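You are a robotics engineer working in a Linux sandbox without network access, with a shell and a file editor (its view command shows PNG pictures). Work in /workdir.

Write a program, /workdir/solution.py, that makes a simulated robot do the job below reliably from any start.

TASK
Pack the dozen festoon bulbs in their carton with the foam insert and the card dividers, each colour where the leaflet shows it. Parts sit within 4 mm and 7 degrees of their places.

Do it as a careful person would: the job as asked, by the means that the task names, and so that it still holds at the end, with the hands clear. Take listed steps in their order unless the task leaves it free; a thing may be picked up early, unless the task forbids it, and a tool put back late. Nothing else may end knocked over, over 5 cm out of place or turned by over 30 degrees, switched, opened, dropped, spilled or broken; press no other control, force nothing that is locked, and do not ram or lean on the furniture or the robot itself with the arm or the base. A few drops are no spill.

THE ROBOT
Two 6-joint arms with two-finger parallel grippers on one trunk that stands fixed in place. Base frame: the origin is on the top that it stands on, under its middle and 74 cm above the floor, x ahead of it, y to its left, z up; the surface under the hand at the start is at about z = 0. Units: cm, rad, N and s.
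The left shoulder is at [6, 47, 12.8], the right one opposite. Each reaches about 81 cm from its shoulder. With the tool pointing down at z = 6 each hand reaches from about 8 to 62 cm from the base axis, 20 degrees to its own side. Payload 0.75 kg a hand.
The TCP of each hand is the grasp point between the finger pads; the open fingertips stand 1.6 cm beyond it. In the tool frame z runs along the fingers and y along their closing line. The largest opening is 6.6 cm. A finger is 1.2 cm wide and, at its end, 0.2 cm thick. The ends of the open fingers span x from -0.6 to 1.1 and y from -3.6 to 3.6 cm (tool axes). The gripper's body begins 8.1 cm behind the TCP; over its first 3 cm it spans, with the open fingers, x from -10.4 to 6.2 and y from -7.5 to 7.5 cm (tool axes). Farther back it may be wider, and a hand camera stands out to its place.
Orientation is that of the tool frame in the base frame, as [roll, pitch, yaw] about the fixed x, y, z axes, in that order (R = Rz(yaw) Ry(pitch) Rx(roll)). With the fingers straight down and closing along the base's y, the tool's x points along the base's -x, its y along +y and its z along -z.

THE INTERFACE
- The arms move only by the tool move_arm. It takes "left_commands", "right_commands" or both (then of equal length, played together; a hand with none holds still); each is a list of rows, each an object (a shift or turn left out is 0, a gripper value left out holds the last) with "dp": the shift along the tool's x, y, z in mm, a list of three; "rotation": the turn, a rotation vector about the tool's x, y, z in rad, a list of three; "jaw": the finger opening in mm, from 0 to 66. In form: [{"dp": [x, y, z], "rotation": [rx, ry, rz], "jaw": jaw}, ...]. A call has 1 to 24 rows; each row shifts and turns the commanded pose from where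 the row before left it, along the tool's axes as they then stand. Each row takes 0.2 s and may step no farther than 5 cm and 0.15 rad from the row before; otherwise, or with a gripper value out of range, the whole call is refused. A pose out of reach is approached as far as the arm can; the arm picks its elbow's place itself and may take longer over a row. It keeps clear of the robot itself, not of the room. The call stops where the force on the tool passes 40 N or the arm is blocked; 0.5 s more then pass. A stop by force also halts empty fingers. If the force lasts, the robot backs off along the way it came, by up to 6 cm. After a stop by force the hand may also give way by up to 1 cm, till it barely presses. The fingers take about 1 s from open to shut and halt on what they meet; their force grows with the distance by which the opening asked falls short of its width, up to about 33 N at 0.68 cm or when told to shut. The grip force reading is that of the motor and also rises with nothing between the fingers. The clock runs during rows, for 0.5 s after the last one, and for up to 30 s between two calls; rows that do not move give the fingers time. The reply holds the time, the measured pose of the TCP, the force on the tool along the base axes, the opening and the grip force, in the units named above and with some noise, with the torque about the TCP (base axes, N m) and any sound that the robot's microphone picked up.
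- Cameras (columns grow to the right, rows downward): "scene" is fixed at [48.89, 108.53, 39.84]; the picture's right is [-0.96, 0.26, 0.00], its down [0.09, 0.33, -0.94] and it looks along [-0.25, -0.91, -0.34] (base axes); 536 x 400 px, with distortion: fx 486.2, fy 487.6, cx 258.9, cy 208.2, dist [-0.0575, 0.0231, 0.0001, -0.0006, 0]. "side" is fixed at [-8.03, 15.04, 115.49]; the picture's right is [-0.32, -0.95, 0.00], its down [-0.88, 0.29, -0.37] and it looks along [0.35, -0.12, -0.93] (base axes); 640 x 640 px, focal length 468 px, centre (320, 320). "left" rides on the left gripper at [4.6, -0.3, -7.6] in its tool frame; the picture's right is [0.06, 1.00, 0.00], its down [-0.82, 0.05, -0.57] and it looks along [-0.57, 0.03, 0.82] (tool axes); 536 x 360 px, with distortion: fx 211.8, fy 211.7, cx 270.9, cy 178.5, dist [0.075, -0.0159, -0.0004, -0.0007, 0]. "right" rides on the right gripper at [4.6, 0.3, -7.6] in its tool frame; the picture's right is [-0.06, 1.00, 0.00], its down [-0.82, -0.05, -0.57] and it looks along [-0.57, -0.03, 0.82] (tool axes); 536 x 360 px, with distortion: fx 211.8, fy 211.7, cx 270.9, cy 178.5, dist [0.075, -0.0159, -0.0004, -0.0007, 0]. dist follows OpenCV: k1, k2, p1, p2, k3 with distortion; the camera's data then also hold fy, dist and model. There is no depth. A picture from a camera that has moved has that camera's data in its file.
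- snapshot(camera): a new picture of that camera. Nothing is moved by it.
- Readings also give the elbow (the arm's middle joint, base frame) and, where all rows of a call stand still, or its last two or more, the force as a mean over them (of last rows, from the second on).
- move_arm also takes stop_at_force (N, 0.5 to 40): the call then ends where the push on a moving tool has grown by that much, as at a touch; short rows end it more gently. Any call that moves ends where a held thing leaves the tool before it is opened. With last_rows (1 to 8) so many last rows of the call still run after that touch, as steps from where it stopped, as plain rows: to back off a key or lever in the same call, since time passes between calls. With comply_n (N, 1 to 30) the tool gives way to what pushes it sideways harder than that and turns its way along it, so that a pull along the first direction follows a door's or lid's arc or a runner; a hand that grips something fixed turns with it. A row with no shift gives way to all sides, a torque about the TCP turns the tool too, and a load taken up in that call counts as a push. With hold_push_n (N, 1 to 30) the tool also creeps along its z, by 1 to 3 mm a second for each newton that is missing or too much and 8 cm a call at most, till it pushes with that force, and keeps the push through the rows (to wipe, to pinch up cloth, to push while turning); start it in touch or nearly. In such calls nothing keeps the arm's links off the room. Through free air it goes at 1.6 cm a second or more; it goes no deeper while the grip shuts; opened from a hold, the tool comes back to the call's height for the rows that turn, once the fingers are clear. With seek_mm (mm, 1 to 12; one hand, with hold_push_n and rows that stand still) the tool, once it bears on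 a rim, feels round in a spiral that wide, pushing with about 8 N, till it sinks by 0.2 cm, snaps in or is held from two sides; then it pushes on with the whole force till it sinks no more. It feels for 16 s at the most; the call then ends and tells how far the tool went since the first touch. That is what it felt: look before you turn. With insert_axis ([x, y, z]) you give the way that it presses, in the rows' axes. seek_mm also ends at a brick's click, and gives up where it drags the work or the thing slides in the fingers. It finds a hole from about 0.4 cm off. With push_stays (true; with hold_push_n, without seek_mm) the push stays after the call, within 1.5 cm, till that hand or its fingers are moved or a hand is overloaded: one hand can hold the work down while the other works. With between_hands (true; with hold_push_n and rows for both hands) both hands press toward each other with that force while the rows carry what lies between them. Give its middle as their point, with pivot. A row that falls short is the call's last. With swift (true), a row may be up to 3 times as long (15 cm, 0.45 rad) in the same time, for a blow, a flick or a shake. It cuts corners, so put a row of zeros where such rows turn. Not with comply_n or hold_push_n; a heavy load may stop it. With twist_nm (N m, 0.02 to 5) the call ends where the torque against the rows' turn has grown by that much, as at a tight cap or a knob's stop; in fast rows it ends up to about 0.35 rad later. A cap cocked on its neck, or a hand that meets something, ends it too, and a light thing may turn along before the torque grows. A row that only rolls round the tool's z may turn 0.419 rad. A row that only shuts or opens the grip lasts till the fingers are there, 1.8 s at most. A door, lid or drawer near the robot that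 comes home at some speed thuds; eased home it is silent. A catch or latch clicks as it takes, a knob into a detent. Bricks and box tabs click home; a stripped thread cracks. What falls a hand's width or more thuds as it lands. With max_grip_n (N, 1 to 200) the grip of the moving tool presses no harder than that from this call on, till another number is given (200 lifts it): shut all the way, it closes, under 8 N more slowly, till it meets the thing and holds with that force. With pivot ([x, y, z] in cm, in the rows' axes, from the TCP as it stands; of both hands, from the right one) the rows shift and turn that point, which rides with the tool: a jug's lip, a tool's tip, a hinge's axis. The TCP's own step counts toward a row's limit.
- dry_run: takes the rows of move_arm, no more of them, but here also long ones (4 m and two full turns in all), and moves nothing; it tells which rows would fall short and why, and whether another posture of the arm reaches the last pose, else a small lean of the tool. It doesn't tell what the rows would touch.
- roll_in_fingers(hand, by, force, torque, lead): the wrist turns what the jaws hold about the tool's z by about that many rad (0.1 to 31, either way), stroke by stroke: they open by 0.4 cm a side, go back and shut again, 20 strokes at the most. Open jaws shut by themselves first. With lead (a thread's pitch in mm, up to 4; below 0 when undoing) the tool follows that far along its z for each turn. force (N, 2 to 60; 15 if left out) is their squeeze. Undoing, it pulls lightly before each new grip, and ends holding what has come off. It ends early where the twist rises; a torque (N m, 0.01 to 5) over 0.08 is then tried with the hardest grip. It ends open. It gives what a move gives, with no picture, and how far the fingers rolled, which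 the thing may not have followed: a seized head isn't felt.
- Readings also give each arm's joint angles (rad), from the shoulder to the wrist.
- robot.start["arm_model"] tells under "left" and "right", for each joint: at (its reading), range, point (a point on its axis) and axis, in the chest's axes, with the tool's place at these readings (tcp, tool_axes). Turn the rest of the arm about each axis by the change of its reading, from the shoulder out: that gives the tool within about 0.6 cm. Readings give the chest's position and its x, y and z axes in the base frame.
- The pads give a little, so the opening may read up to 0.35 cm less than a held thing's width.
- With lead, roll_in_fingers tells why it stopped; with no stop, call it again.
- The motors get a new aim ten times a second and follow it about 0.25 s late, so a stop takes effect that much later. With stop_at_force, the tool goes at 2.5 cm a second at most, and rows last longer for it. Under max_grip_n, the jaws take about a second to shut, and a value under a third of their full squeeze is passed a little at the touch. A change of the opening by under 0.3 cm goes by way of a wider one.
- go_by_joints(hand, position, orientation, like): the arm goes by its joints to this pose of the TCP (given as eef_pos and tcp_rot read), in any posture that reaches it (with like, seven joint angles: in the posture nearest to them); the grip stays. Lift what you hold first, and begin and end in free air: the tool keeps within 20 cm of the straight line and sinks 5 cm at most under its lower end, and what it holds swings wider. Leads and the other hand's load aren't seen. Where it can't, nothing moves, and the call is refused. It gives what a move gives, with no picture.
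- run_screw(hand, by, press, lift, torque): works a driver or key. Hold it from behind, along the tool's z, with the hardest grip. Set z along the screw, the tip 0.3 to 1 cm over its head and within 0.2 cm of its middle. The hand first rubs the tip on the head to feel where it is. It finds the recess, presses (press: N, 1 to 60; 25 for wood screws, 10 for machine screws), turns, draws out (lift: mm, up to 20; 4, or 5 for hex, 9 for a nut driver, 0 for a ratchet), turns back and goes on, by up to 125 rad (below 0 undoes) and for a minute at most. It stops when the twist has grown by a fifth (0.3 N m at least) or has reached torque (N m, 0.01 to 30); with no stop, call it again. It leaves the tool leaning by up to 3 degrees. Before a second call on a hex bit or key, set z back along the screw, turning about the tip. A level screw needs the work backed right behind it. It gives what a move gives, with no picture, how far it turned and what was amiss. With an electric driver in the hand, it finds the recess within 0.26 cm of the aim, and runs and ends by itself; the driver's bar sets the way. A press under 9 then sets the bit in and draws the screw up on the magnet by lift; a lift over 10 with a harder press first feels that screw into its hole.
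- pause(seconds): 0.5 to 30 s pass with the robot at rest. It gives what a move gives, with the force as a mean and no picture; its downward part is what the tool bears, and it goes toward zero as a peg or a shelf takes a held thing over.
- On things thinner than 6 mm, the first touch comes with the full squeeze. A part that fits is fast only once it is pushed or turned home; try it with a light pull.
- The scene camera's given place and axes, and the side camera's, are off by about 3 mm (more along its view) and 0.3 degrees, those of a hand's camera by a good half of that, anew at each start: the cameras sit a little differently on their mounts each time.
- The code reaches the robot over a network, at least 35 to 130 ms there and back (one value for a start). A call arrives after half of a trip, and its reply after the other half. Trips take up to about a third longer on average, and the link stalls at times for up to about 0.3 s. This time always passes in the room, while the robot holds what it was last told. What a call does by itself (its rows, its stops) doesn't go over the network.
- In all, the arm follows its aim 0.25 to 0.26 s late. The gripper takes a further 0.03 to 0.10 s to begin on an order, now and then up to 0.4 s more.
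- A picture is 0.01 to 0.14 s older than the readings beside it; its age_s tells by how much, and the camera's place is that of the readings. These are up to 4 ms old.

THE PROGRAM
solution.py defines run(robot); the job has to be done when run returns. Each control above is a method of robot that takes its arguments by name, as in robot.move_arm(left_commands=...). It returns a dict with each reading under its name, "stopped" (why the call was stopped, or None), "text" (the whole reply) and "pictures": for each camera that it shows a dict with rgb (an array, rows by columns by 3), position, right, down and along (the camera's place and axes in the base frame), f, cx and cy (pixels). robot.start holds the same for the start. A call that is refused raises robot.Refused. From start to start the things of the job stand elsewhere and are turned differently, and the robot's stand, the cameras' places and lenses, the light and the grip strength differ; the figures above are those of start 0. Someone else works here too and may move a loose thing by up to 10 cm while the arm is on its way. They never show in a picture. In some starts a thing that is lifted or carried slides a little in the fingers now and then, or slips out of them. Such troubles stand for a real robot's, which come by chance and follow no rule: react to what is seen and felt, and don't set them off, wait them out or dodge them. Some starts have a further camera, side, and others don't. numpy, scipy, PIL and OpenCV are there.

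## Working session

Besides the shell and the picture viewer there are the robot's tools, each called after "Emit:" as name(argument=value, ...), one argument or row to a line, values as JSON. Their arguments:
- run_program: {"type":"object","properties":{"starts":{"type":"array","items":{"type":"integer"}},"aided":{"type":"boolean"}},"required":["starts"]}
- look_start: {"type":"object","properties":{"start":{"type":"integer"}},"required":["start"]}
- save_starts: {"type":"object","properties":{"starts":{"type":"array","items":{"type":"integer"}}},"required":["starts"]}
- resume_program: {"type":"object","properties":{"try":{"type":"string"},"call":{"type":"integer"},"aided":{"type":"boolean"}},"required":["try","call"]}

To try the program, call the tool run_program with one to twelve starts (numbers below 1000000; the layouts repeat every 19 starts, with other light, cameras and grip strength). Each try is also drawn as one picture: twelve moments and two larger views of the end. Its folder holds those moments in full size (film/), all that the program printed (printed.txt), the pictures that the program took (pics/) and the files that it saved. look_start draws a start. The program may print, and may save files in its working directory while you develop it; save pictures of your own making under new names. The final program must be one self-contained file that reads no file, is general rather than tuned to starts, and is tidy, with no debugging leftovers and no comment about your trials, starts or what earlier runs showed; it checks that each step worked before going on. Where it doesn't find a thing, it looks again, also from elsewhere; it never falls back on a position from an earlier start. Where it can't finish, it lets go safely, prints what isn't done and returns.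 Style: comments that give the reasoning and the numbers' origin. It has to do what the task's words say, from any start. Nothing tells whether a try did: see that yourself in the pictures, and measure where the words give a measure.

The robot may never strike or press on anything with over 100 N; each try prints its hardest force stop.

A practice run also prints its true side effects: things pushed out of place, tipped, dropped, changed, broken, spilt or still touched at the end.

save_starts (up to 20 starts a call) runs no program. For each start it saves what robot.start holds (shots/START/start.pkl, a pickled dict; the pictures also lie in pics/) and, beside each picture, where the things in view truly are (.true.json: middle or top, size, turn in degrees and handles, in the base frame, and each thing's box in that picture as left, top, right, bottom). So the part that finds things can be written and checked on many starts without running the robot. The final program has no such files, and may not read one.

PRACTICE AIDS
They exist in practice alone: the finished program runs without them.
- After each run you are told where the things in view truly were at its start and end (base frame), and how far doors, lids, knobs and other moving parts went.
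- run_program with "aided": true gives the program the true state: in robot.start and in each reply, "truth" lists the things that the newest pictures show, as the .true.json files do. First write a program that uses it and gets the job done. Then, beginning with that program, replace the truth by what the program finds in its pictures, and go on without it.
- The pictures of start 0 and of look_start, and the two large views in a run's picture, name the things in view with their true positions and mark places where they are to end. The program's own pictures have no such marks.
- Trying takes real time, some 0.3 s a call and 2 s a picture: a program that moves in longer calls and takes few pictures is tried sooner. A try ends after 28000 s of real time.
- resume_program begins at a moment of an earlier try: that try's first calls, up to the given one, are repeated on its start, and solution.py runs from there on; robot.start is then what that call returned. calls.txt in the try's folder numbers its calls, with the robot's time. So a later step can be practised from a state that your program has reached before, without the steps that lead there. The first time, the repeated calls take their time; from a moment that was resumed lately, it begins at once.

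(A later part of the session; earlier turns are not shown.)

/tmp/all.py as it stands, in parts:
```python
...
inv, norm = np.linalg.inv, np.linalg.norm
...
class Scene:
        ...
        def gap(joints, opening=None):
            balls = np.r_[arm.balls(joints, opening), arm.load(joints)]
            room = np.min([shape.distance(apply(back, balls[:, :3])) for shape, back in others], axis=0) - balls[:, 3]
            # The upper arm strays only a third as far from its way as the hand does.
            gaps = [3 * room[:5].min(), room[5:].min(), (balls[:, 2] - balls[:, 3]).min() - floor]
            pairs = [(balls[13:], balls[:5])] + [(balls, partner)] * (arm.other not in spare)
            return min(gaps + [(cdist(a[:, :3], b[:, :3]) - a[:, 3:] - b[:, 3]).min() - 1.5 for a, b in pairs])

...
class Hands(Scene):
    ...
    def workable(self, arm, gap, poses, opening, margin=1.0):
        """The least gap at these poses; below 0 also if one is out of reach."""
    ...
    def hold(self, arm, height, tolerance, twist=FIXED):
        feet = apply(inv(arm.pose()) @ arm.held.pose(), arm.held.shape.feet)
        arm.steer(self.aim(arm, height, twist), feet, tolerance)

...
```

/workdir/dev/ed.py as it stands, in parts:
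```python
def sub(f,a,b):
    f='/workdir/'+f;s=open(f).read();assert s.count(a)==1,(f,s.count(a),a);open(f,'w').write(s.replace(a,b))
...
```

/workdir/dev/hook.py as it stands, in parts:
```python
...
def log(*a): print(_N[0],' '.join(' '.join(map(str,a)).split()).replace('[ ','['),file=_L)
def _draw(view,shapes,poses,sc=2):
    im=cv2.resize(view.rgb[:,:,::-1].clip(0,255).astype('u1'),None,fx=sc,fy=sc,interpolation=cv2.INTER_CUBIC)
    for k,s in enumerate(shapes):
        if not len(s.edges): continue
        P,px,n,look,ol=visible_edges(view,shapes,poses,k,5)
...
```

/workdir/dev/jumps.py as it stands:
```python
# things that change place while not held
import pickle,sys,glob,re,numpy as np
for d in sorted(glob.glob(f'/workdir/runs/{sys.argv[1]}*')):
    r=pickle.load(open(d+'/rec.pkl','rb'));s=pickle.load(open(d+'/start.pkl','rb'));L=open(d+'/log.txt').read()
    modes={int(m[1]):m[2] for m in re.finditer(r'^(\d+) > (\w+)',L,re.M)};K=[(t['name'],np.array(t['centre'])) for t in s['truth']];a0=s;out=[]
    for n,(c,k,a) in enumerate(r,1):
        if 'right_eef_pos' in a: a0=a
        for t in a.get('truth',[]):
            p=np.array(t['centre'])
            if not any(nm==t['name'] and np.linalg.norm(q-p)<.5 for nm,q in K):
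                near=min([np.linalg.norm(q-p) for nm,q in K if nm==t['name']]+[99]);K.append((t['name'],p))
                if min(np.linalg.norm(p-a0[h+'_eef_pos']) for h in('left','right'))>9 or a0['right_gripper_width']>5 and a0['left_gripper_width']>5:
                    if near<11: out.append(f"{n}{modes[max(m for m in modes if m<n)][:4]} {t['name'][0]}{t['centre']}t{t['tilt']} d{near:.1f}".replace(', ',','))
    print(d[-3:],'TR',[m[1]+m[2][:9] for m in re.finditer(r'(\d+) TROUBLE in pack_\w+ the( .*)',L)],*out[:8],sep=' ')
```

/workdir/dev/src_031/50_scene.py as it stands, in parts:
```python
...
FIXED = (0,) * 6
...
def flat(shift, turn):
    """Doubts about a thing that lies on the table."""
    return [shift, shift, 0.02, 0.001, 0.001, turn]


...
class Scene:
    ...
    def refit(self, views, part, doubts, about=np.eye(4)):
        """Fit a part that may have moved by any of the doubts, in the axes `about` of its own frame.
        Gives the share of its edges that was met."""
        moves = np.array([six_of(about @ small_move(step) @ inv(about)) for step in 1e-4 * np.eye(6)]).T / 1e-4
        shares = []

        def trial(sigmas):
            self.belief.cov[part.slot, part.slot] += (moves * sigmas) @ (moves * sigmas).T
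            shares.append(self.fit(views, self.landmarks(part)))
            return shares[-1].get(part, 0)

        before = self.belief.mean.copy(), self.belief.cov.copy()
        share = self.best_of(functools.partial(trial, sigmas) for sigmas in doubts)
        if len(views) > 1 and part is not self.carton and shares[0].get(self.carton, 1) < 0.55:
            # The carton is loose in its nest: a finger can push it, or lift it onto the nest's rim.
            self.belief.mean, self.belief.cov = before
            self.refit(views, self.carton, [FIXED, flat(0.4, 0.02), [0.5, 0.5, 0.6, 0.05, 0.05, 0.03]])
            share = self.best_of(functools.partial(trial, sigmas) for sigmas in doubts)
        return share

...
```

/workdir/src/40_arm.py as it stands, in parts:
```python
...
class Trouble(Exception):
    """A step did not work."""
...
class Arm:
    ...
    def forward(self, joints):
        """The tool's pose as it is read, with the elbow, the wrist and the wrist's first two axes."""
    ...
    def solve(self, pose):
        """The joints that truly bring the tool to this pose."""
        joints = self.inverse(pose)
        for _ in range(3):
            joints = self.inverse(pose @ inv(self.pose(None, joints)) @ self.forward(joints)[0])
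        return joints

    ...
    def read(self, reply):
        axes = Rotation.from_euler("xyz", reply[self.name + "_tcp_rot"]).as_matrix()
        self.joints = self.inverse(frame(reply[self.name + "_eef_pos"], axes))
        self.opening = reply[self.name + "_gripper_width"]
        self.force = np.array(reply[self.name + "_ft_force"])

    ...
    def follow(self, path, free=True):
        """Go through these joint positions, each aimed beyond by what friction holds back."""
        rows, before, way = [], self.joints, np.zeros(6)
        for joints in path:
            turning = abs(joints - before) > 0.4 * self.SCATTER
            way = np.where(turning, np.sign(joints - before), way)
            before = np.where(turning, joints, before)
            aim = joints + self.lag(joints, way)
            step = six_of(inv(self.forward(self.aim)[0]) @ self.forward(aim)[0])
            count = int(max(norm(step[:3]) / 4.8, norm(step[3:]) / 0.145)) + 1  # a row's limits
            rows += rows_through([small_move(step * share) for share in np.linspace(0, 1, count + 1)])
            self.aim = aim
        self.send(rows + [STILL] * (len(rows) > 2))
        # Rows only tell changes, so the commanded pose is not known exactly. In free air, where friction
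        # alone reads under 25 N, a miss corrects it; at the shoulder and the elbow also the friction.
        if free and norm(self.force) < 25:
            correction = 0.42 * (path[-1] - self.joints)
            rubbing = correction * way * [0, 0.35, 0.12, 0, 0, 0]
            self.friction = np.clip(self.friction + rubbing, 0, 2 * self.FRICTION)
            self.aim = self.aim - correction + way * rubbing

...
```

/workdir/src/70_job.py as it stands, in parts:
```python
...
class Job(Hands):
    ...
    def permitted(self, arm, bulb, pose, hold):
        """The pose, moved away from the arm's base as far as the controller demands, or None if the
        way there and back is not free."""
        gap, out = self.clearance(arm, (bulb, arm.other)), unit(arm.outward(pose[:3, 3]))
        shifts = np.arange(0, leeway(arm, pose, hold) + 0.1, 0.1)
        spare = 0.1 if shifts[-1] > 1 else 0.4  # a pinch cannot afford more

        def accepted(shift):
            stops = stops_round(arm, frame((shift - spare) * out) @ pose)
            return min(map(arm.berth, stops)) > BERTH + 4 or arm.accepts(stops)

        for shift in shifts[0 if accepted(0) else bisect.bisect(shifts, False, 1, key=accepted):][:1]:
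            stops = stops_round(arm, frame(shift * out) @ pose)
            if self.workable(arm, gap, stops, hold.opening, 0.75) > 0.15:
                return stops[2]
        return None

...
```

View /tmp/m.png

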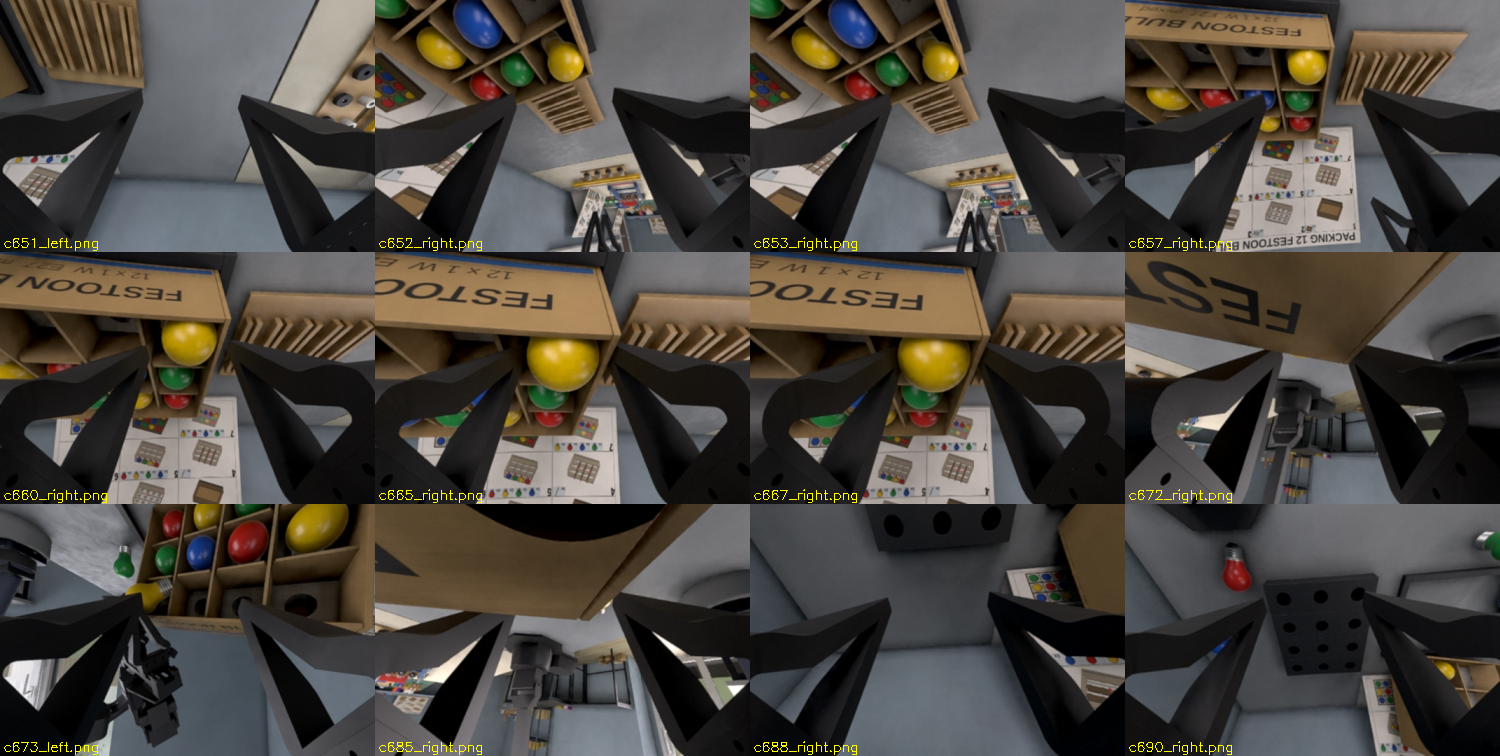

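```bash
cd /workdir; python3 - <<'E'
import glob,re,numpy as np,collections
W=collections.Counter();M=[];C=[]
for f in glob.glob('runs/0[23][03]_*/log.txt'):
    if any(x in f for x in('214','218','start220','start56')): continue
    L=open(f).read()
    for m in re.finditer(r'jaw \[\(([\d.]+), ([\d.]+)\)',L):
        if float(m[2])>8: W[round(float(m[1])*20)/20]+=1
    for m in re.finditer(r'^(\d+) mv (\w+) (\d+) dq \[.*?\] dp \[(.*?)\] F \[(.*?)\]',L,re.M):
        M.append((round(np.linalg.norm(np.array(m[4].split(),float)),2),round(np.linalg.norm(np.array(m[5].split(),float))),f[5:17],m[1],m[3]))
    best={}
    for m in re.finditer(r'^(\d+) FIT \w\w\+\w\w ca(\d+)',L,re.M): best[m[1]]=max(best.get(m[1],0),int(m[2]))
    C+=[(v,f[5:17],k) for k,v in best.items()]
print(sorted(W.items()));print(len(M),sorted(M)[-12:]);print(len(C),sorted(C)[:12])
E
sed -n '/^def hand_balls/,/^class/p' src/30_parts.py | head -30; grep -n thickness src/30_parts.py
```

```text
[(0.0, 10), (0.2, 164), (0.25, 12), (3.3, 2), (3.4, 1), (3.45, 27), (4.2, 1), (4.3, 147), (4.35, 238), (4.4, 4)]
12788 [(np.float64(1.34), 13, '020_start49/', '470', '1'), (np.float64(1.38), 11, '020_start49/', '745', '1'), (np.float64(1.39), 15, '020_start49/', '505', '1'), (np.float64(1.42), 8, '020_start49/', '506', '1'), (np.float64(1.45), 8, '020_start49/', '491', '1'), (np.float64(1.46), 17, '020_start49/', '714', '1'), (np.float64(1.47), 5, '020_start38/', '739', '7'), (np.float64(1.47), 18, '020_start49/', '777', '7'), (np.float64(1.57), 12, '020_start49/', '866', '2'), (np.float64(1.63), 7, '020_start49/', '537', '7'), (np.float64(1.8), 15, '020_start49/', '802', '7'), (np.float64(2.24), 11, '020_start49/', '473', '1')]
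2330 [(51, '023_start93/', '35'), (52, '023_start87/', '42'), (53, '033_start215', '35'), (53, '033_start221', '35'), (55, '023_start93/', '525'), (56, '020_start65/', '38'), (56, '023_start93/', '533'), (57, '020_start38/', '64'), (57, '020_start49/', '46'), (57, '020_start55/', '733'), (57, '023_start93/', '365'), (57, '023_start93/', '494')]
def hand_balls(opening):
    """Centres and radii of balls that fill the hand. The finger ends, which have to go between
    the dividers, are traced along their four ridges by balls without size."""
    balls = [[-8.7, 0, -11.6, 3.1], [-5, 0, -12, 2], [5.2, 0, -8.6, 1.3]]  # both camera housings
    balls += [[0, 0, z, 3.7] for z in (-13, -16.5, -20)]
    for side in (-1, 1):
        half = opening / 2
        balls += [[0, side * y, -9.3, 2.6] for y in (1.8, 5.3)]  # the rail
        balls += [[x, side * (half + 1.4), z, 1.4] for x, z in ((-1.3, -3.8), (1.8, -3.8), (-0.7, -6.2), (1.1, -6.2))]
        balls += [[PAD_X, side * (half + 0.9), -1.7, 0.7]]
        for back, way in itertools.product(np.arange(0, 4.3, 0.25), (-1, 1)):
            balls.append([PAD_X + way * (0.5 + 0.38 * back), side * (half + 0.1 * back), TIP_Z - back, 0])
            balls.append([PAD_X + way * (0.5 + 0.25 * back), side * (half + 0.21 + 0.43 * back), TIP_Z - back, 0])
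    return np.array(balls)
90:    shape.thickness = PITCH - 2 * HOLE_RADIUS  # it is held by two neighbouring holes
107:    shape.feet, shape.thickness = size * [X, -X], 2 * size[1]
120:        self.colour, self.feet, self.thickness = colour, [-STEM * Z], 2 * GLOBE
```

```bash
cd /workdir; python3 - <<'E'
exec(open('dev/ed.py').read())
sub('src/70_job.py','''            if self.workable(arm, gap, stops, hold.opening, 0.75) > 0.15:
                return stops[2]
''','''            # Nor may a wall or a divider stand between a finger and the bulb.
            closing = (gap(arm.solve(stops[2]), opening) for opening in np.arange(hold.thickness, hold.opening, 0.3))
            if self.workable(arm, gap, stops, hold.opening, 0.75) > 0.15 and min(closing) > 0:
                return stops[2]
''')
sub('src/40_arm.py','''        # Rows only tell changes, so''','''        if norm((self.forward(path[-1])[0] - self.forward(self.joints)[0])[:3, 3]) > 3:  # twice what friction does
            raise Trouble(f"the {self.name} hand met something")
        # Rows only tell changes, so''')
sub('src/50_scene.py','''            self.refit(views, self.carton, [FIXED, flat(0.4, 0.02), [0.5, 0.5, 0.6, 0.05, 0.05, 0.03]])
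''','''            if self.refit(views, self.carton, [FIXED, flat(0.4, 0.02), [0.5, 0.5, 0.6, 0.05, 0.05, 0.03]]) < 0.25:
                raise Trouble("the carton is not to be seen in its nest")
''')
E
cat dev/mc.py; grep -n -A12 "did not enter its slot" runs/033_start215/log.txt | head -3 >/dev/null; n=$(grep -n "TROUBLE in pack_card" runs/033_start215/log.txt | head -1 | cut -d: -f1); sed -n "$((n-22)),${n}p" runs/033_start215/log.txt | grep -v "> " | cut -c1-180
```

```text
from lib1 import *
import re,os
class Found(Exception): pass
def mk(run,n):
    J,V=at(run,n)
    J.robot.dry_run=lambda **k:{'text':''}
    for a in J.arms: a.accepts=(lambda a:lambda stops:min(map(a.berth,stops[1:4]))>BERTH)(a)
    J.watch=lambda *a:None
    def take(arm,bulb,grip,opening,*a): raise Found(arm.name,opening,round(J.site.pose()[2,2],1))
    J.take=take;J.tried=[]
    return J
def room(J,b,pose):
    P=apply(pose,[[0,0,0],[0,0,-2.6],[0,0,-4.3]]);r=np.array([2.25,1.35,1.3])
    out=[]
    for t in J.things:
        if t is b: continue
        sh=t.shape
        if t is J.bench: sh=Shape();sh.boxes=t.shape.boxes[1:]
        if t is J.feet: sh=Shape();sh.boxes=t.shape.boxes[1::2];sh.balls=t.shape.balls
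        out.append((sh.distance(apply(inv(t.pose()),P))-r).min())
    return -9 if J.in_carton(P[0]) else min(out)
def lying(centre,yaw): return frame(np.r_[centre[:2],GLOBE],rot(Z*yaw)@rot(Y*LYING))
def test(J,b,pose):
    old=b.pose();th=list(J.things);b.put(J.bench,pose,FIXED);t=time.time()
    try: J.take_bulb([b],[0.5*PITCH,0,0])
    except Found as f: r=f.args
    except Trouble: r=None
    J.things=th;b.put(J.bench,old,FIXED);J.tried=[];b.shape.thickness=2*GLOBE
    return r,round(time.time()-t,1)
if __name__=='__main__':
  rng=np.random.default_rng(int(sys.argv[1]));cases=[]
  for it in range(int(sys.argv[2])):
    d=rng.choice(sorted(glob.glob('/workdir/runs/023_start*')));run=d.split('/')[-1]
    ns=sorted(int(f.split('/st')[-1][:-2]) for f in glob.glob(d+'/st*.z'));n=int(rng.choice([n for n in ns if n>300]))
    J=mk(run,n);B=J.loose_bulbs()
    if any(a.held for a in J.arms) or not B: continue
    k=rng.integers(len(B));b=B[k]
    for _ in range(60):
        p=b.pose()[:3,3]+rot(Z*rng.uniform(0,6.3))@X*rng.uniform(5,10);p[2]=STEM
        yaw=rng.uniform(0,6.3);pose=lying(p+rot(Z*yaw)@X*rng.uniform(3,5.5),yaw)
        if room(J,b,frame(p))>.3 and room(J,b,frame(p-3*Z))>0 and room(J,b,pose)>0: break
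    else: continue
    r=test(J,b,pose);cases.append((run,n,k,pose,r));pickle.dump(cases,open(f'/tmp/mc{sys.argv[1]}.pkl','wb'))
    print(run,n,k,apply(inv(J.bench.pose()),pose[:3,3])[:2].round(1),round(np.degrees(yaw)),'room',round(room(J,b,pose),1),r,flush=True)
97 mv left 1 dq [-0.52 -1. 5.14 -2.47 -5.55 3.66] dp [-0.06 -0.02 -0.09] F [1.4 -1.1 3.3] w 0.19
98 mv left 4 dq [3.5 -1.6 4.2 -4.33 0.1 4.96] dp [0.02 0.14 -0.04] F [-6.5 5.5 -0.8] w 0.19
98 steer 1 miss [-0.01 0.15 -0.05] max 0.16 F [-6.5 5.5 -0.8]
100 FIT le+ri ca68 tr83 lo86 lo59 sh57 sh53 sh54 fo97 | long 3.04 -0.10 3.62 / 0.4 0.2 -90.0 d[-0. 0.04 0.02] 0.2
100 TRACK long divider 0.86 -0.00 -0.00 -0.02 / -0.2 0.1 0.0 proud 1.77
101 mv left 1 dq [-0.19 2.74 -1.69 -0.22 6.88 -1.81] dp [-0.09 0.05 -0.12] F [1. -0.2 2.3] w 0.19
102 mv left 1 dq [0.27 -0.4 -1.33 -0.23 -4.74 0.11] dp [0.11 -0.08 0.08] F [-1.7 0.4 -0.8] w 0.19
103 mv left 1 dq [0.14 -0.14 0.59 -0.09 -7.21 0.27] dp [0.1 -0.08 0.02] F [-2.4 2.3 -2.2] w 0.19
104 mv left 1 dq [-0.09 -1.02 2.78 4.06 -5.03 -5.59] dp [0.07 0.04 -0.03] F [-1.4 0.7 0.3] w 0.19
105 mv left 1 dq [2.78 1.13 -1.46 -0.55 3.18 0.49] dp [0.08 0.1 -0.02] F [-0.9 -0.5 -1.3] w 0.19
106 mv left 1 dq [-1.97 0.1 0.81 -5.12 0.5 6.4 ] dp [-0.16 -0.11 -0.01] F [1.8 -0.1 0.4] w 0.19
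106 steer 6 miss [-0.21 -0.1 -0.13] max 0.31 F [1.8 -0.1 0.4]
107 mv left 1 dq [-0.8 2.68 -3.03 1.2 8.07 -0.28] dp [-0.09 0.04 -0.08] F [1.5 0.3 11.1] w 0.19
108 mv left 1 dq [-3.8 6.9 6.49 6.74 -1.95 -5.72] dp [-0.2 0.09 -0.6 ] F [0.8 1.6 12.6] w 0.21
109 mv left 1 dq [-3.72 12.74 12.13 5.27 -4.39 -1.21] dp [-0.32 0.19 -1.08] F [0.3 0.7 16.3] w 0.21
110 mv left 1 dq [-0.37 1.77 0.41 1.52 -0.87 -0.74] dp [0. 0.01 -0.11] F [0.6 0. 3.7] w 0.21
110 BLOCKED
112 FIT le+ri ca65 tr95 lo85 lo68 sh44 sh65 sh46 fo94 | long 3.30 -0.12 3.00 / 0.2 -0.8 -89.9 d[-0.11 0.17 -0.04] 0.6
112 TRACK long divider 0.85 0.01 0.01 -0.01 / 0.4 0.3 -0.1 proud 1.27
112 TROUBLE in pack_card the long divider did not enter its slot
```

```bash
cd /workdir; python3 dev/jumps.py 033 2>&1 | cut -c1-170 | grep -v "214\|218\|start220" | head -40; for s in 213 215 216 217 219 221 222; do echo $s $(grep -c "> straighten" runs/033_start$s/log.txt) $(grep -c "> inspect" runs/033_start$s/log.txt); done; for d in runs/031_*; do echo $d $(awk '{printf "%s", substr($4,1,1)} END{print ""}' $d/calls.txt | python3 -c "s=input();print(len(s)-s.rindex('ssmmmmss')-8)"); done | tr '\n' ' '
```

```text
213 TR ['634 red bulb'] 162rise s[36.0,23.1,6.8]t0 d3.8 163rise s[36.0,23.0,12.8]t0 d6.0 484trav b[57.1,-29.1,4.0]t1 d1.3 632trav r[20.4,-17.9,1.9]t79 d10.7
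215 TR ['112 long div'] 475trav g[36.2,12.1,4.3]t0 d10.7 612trav b[36.0,6.1,4.3]t0 d10.0
216 TR ['438 blue bul'] 436trav b[58.7,-48.4,1.9]t79 d9.8 494hold g[36.1,7.1,4.3]t0 d8.0
217 TR [] 25rise f[36.0,42.3,5.2]t0 d3.9 26rise f[35.9,42.3,12.1]t0 d6.9 151trav s[35.8,21.8,3.5]t4 d0.5 348trav r[18.5,-10.4,2.0]t78 d8.3 350rise r[6.9,-24.2,1.9]t79 d0.
219 TR ['544 yellow b'] 542trav y[55.4,-40.3,1.9]t79 d10.4
220 TR ['577 yellow b', '587 yellow b', '632 yellow b', '655 yellow b', '671 yellow b', '691 yellow b', '744 yellow b'] 564trav y[31.0,-6.0,5.7]t56 d10.4 616rise f[31.0,2
221 TR [] 422rise b[68.2,-26.4,1.9]t79 d4.2 445trav b[58.7,-36.6,3.9]t1 d4.7
222 TR ['642 fingers ', '667 red bulb'] 455trav b[41.9,-11.0,4.3]t1 d10.4 637trav r[8.7,-34.1,2.3]t90 d2.1 638trav r[15.6,-36.7,1.9]t79 d7.4
213 0 1
215 0 1
216 0 1
217 0 1
219 1 2
221 0 1
222 0 1
runs/031_start201 10 runs/031_start202 10 runs/031_start203 330 runs/031_start204 9 runs/031_start205 375 runs/031_start206 8 runs/031_start207 35 runs/031_start208 9 runs/031_start209 10 runs/031_start210 10 runs/031_start211 196 runs/031_start212 9 
```

```bash
cd /workdir; cat dev/build.sh; wc -l src/*
```

```text
#!/bin/bash
cd /workdir; cat src/*.py > solution.py; [ "$1" = final ] || cat dev/state.py dev/hook.py >> solution.py; python3 -m py_compile solution.py && wc -l solution.py
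    14 src/00_head.py
    47 src/10_geometry.py
   300 src/20_edges.py
    36 src/25_globes.py
   201 src/30_parts.py
   343 src/40_arm.py
   304 src/50_scene.py
    72 src/55_ways.py
   207 src/60_hands.py
   540 src/70_job.py
  2064 total
```

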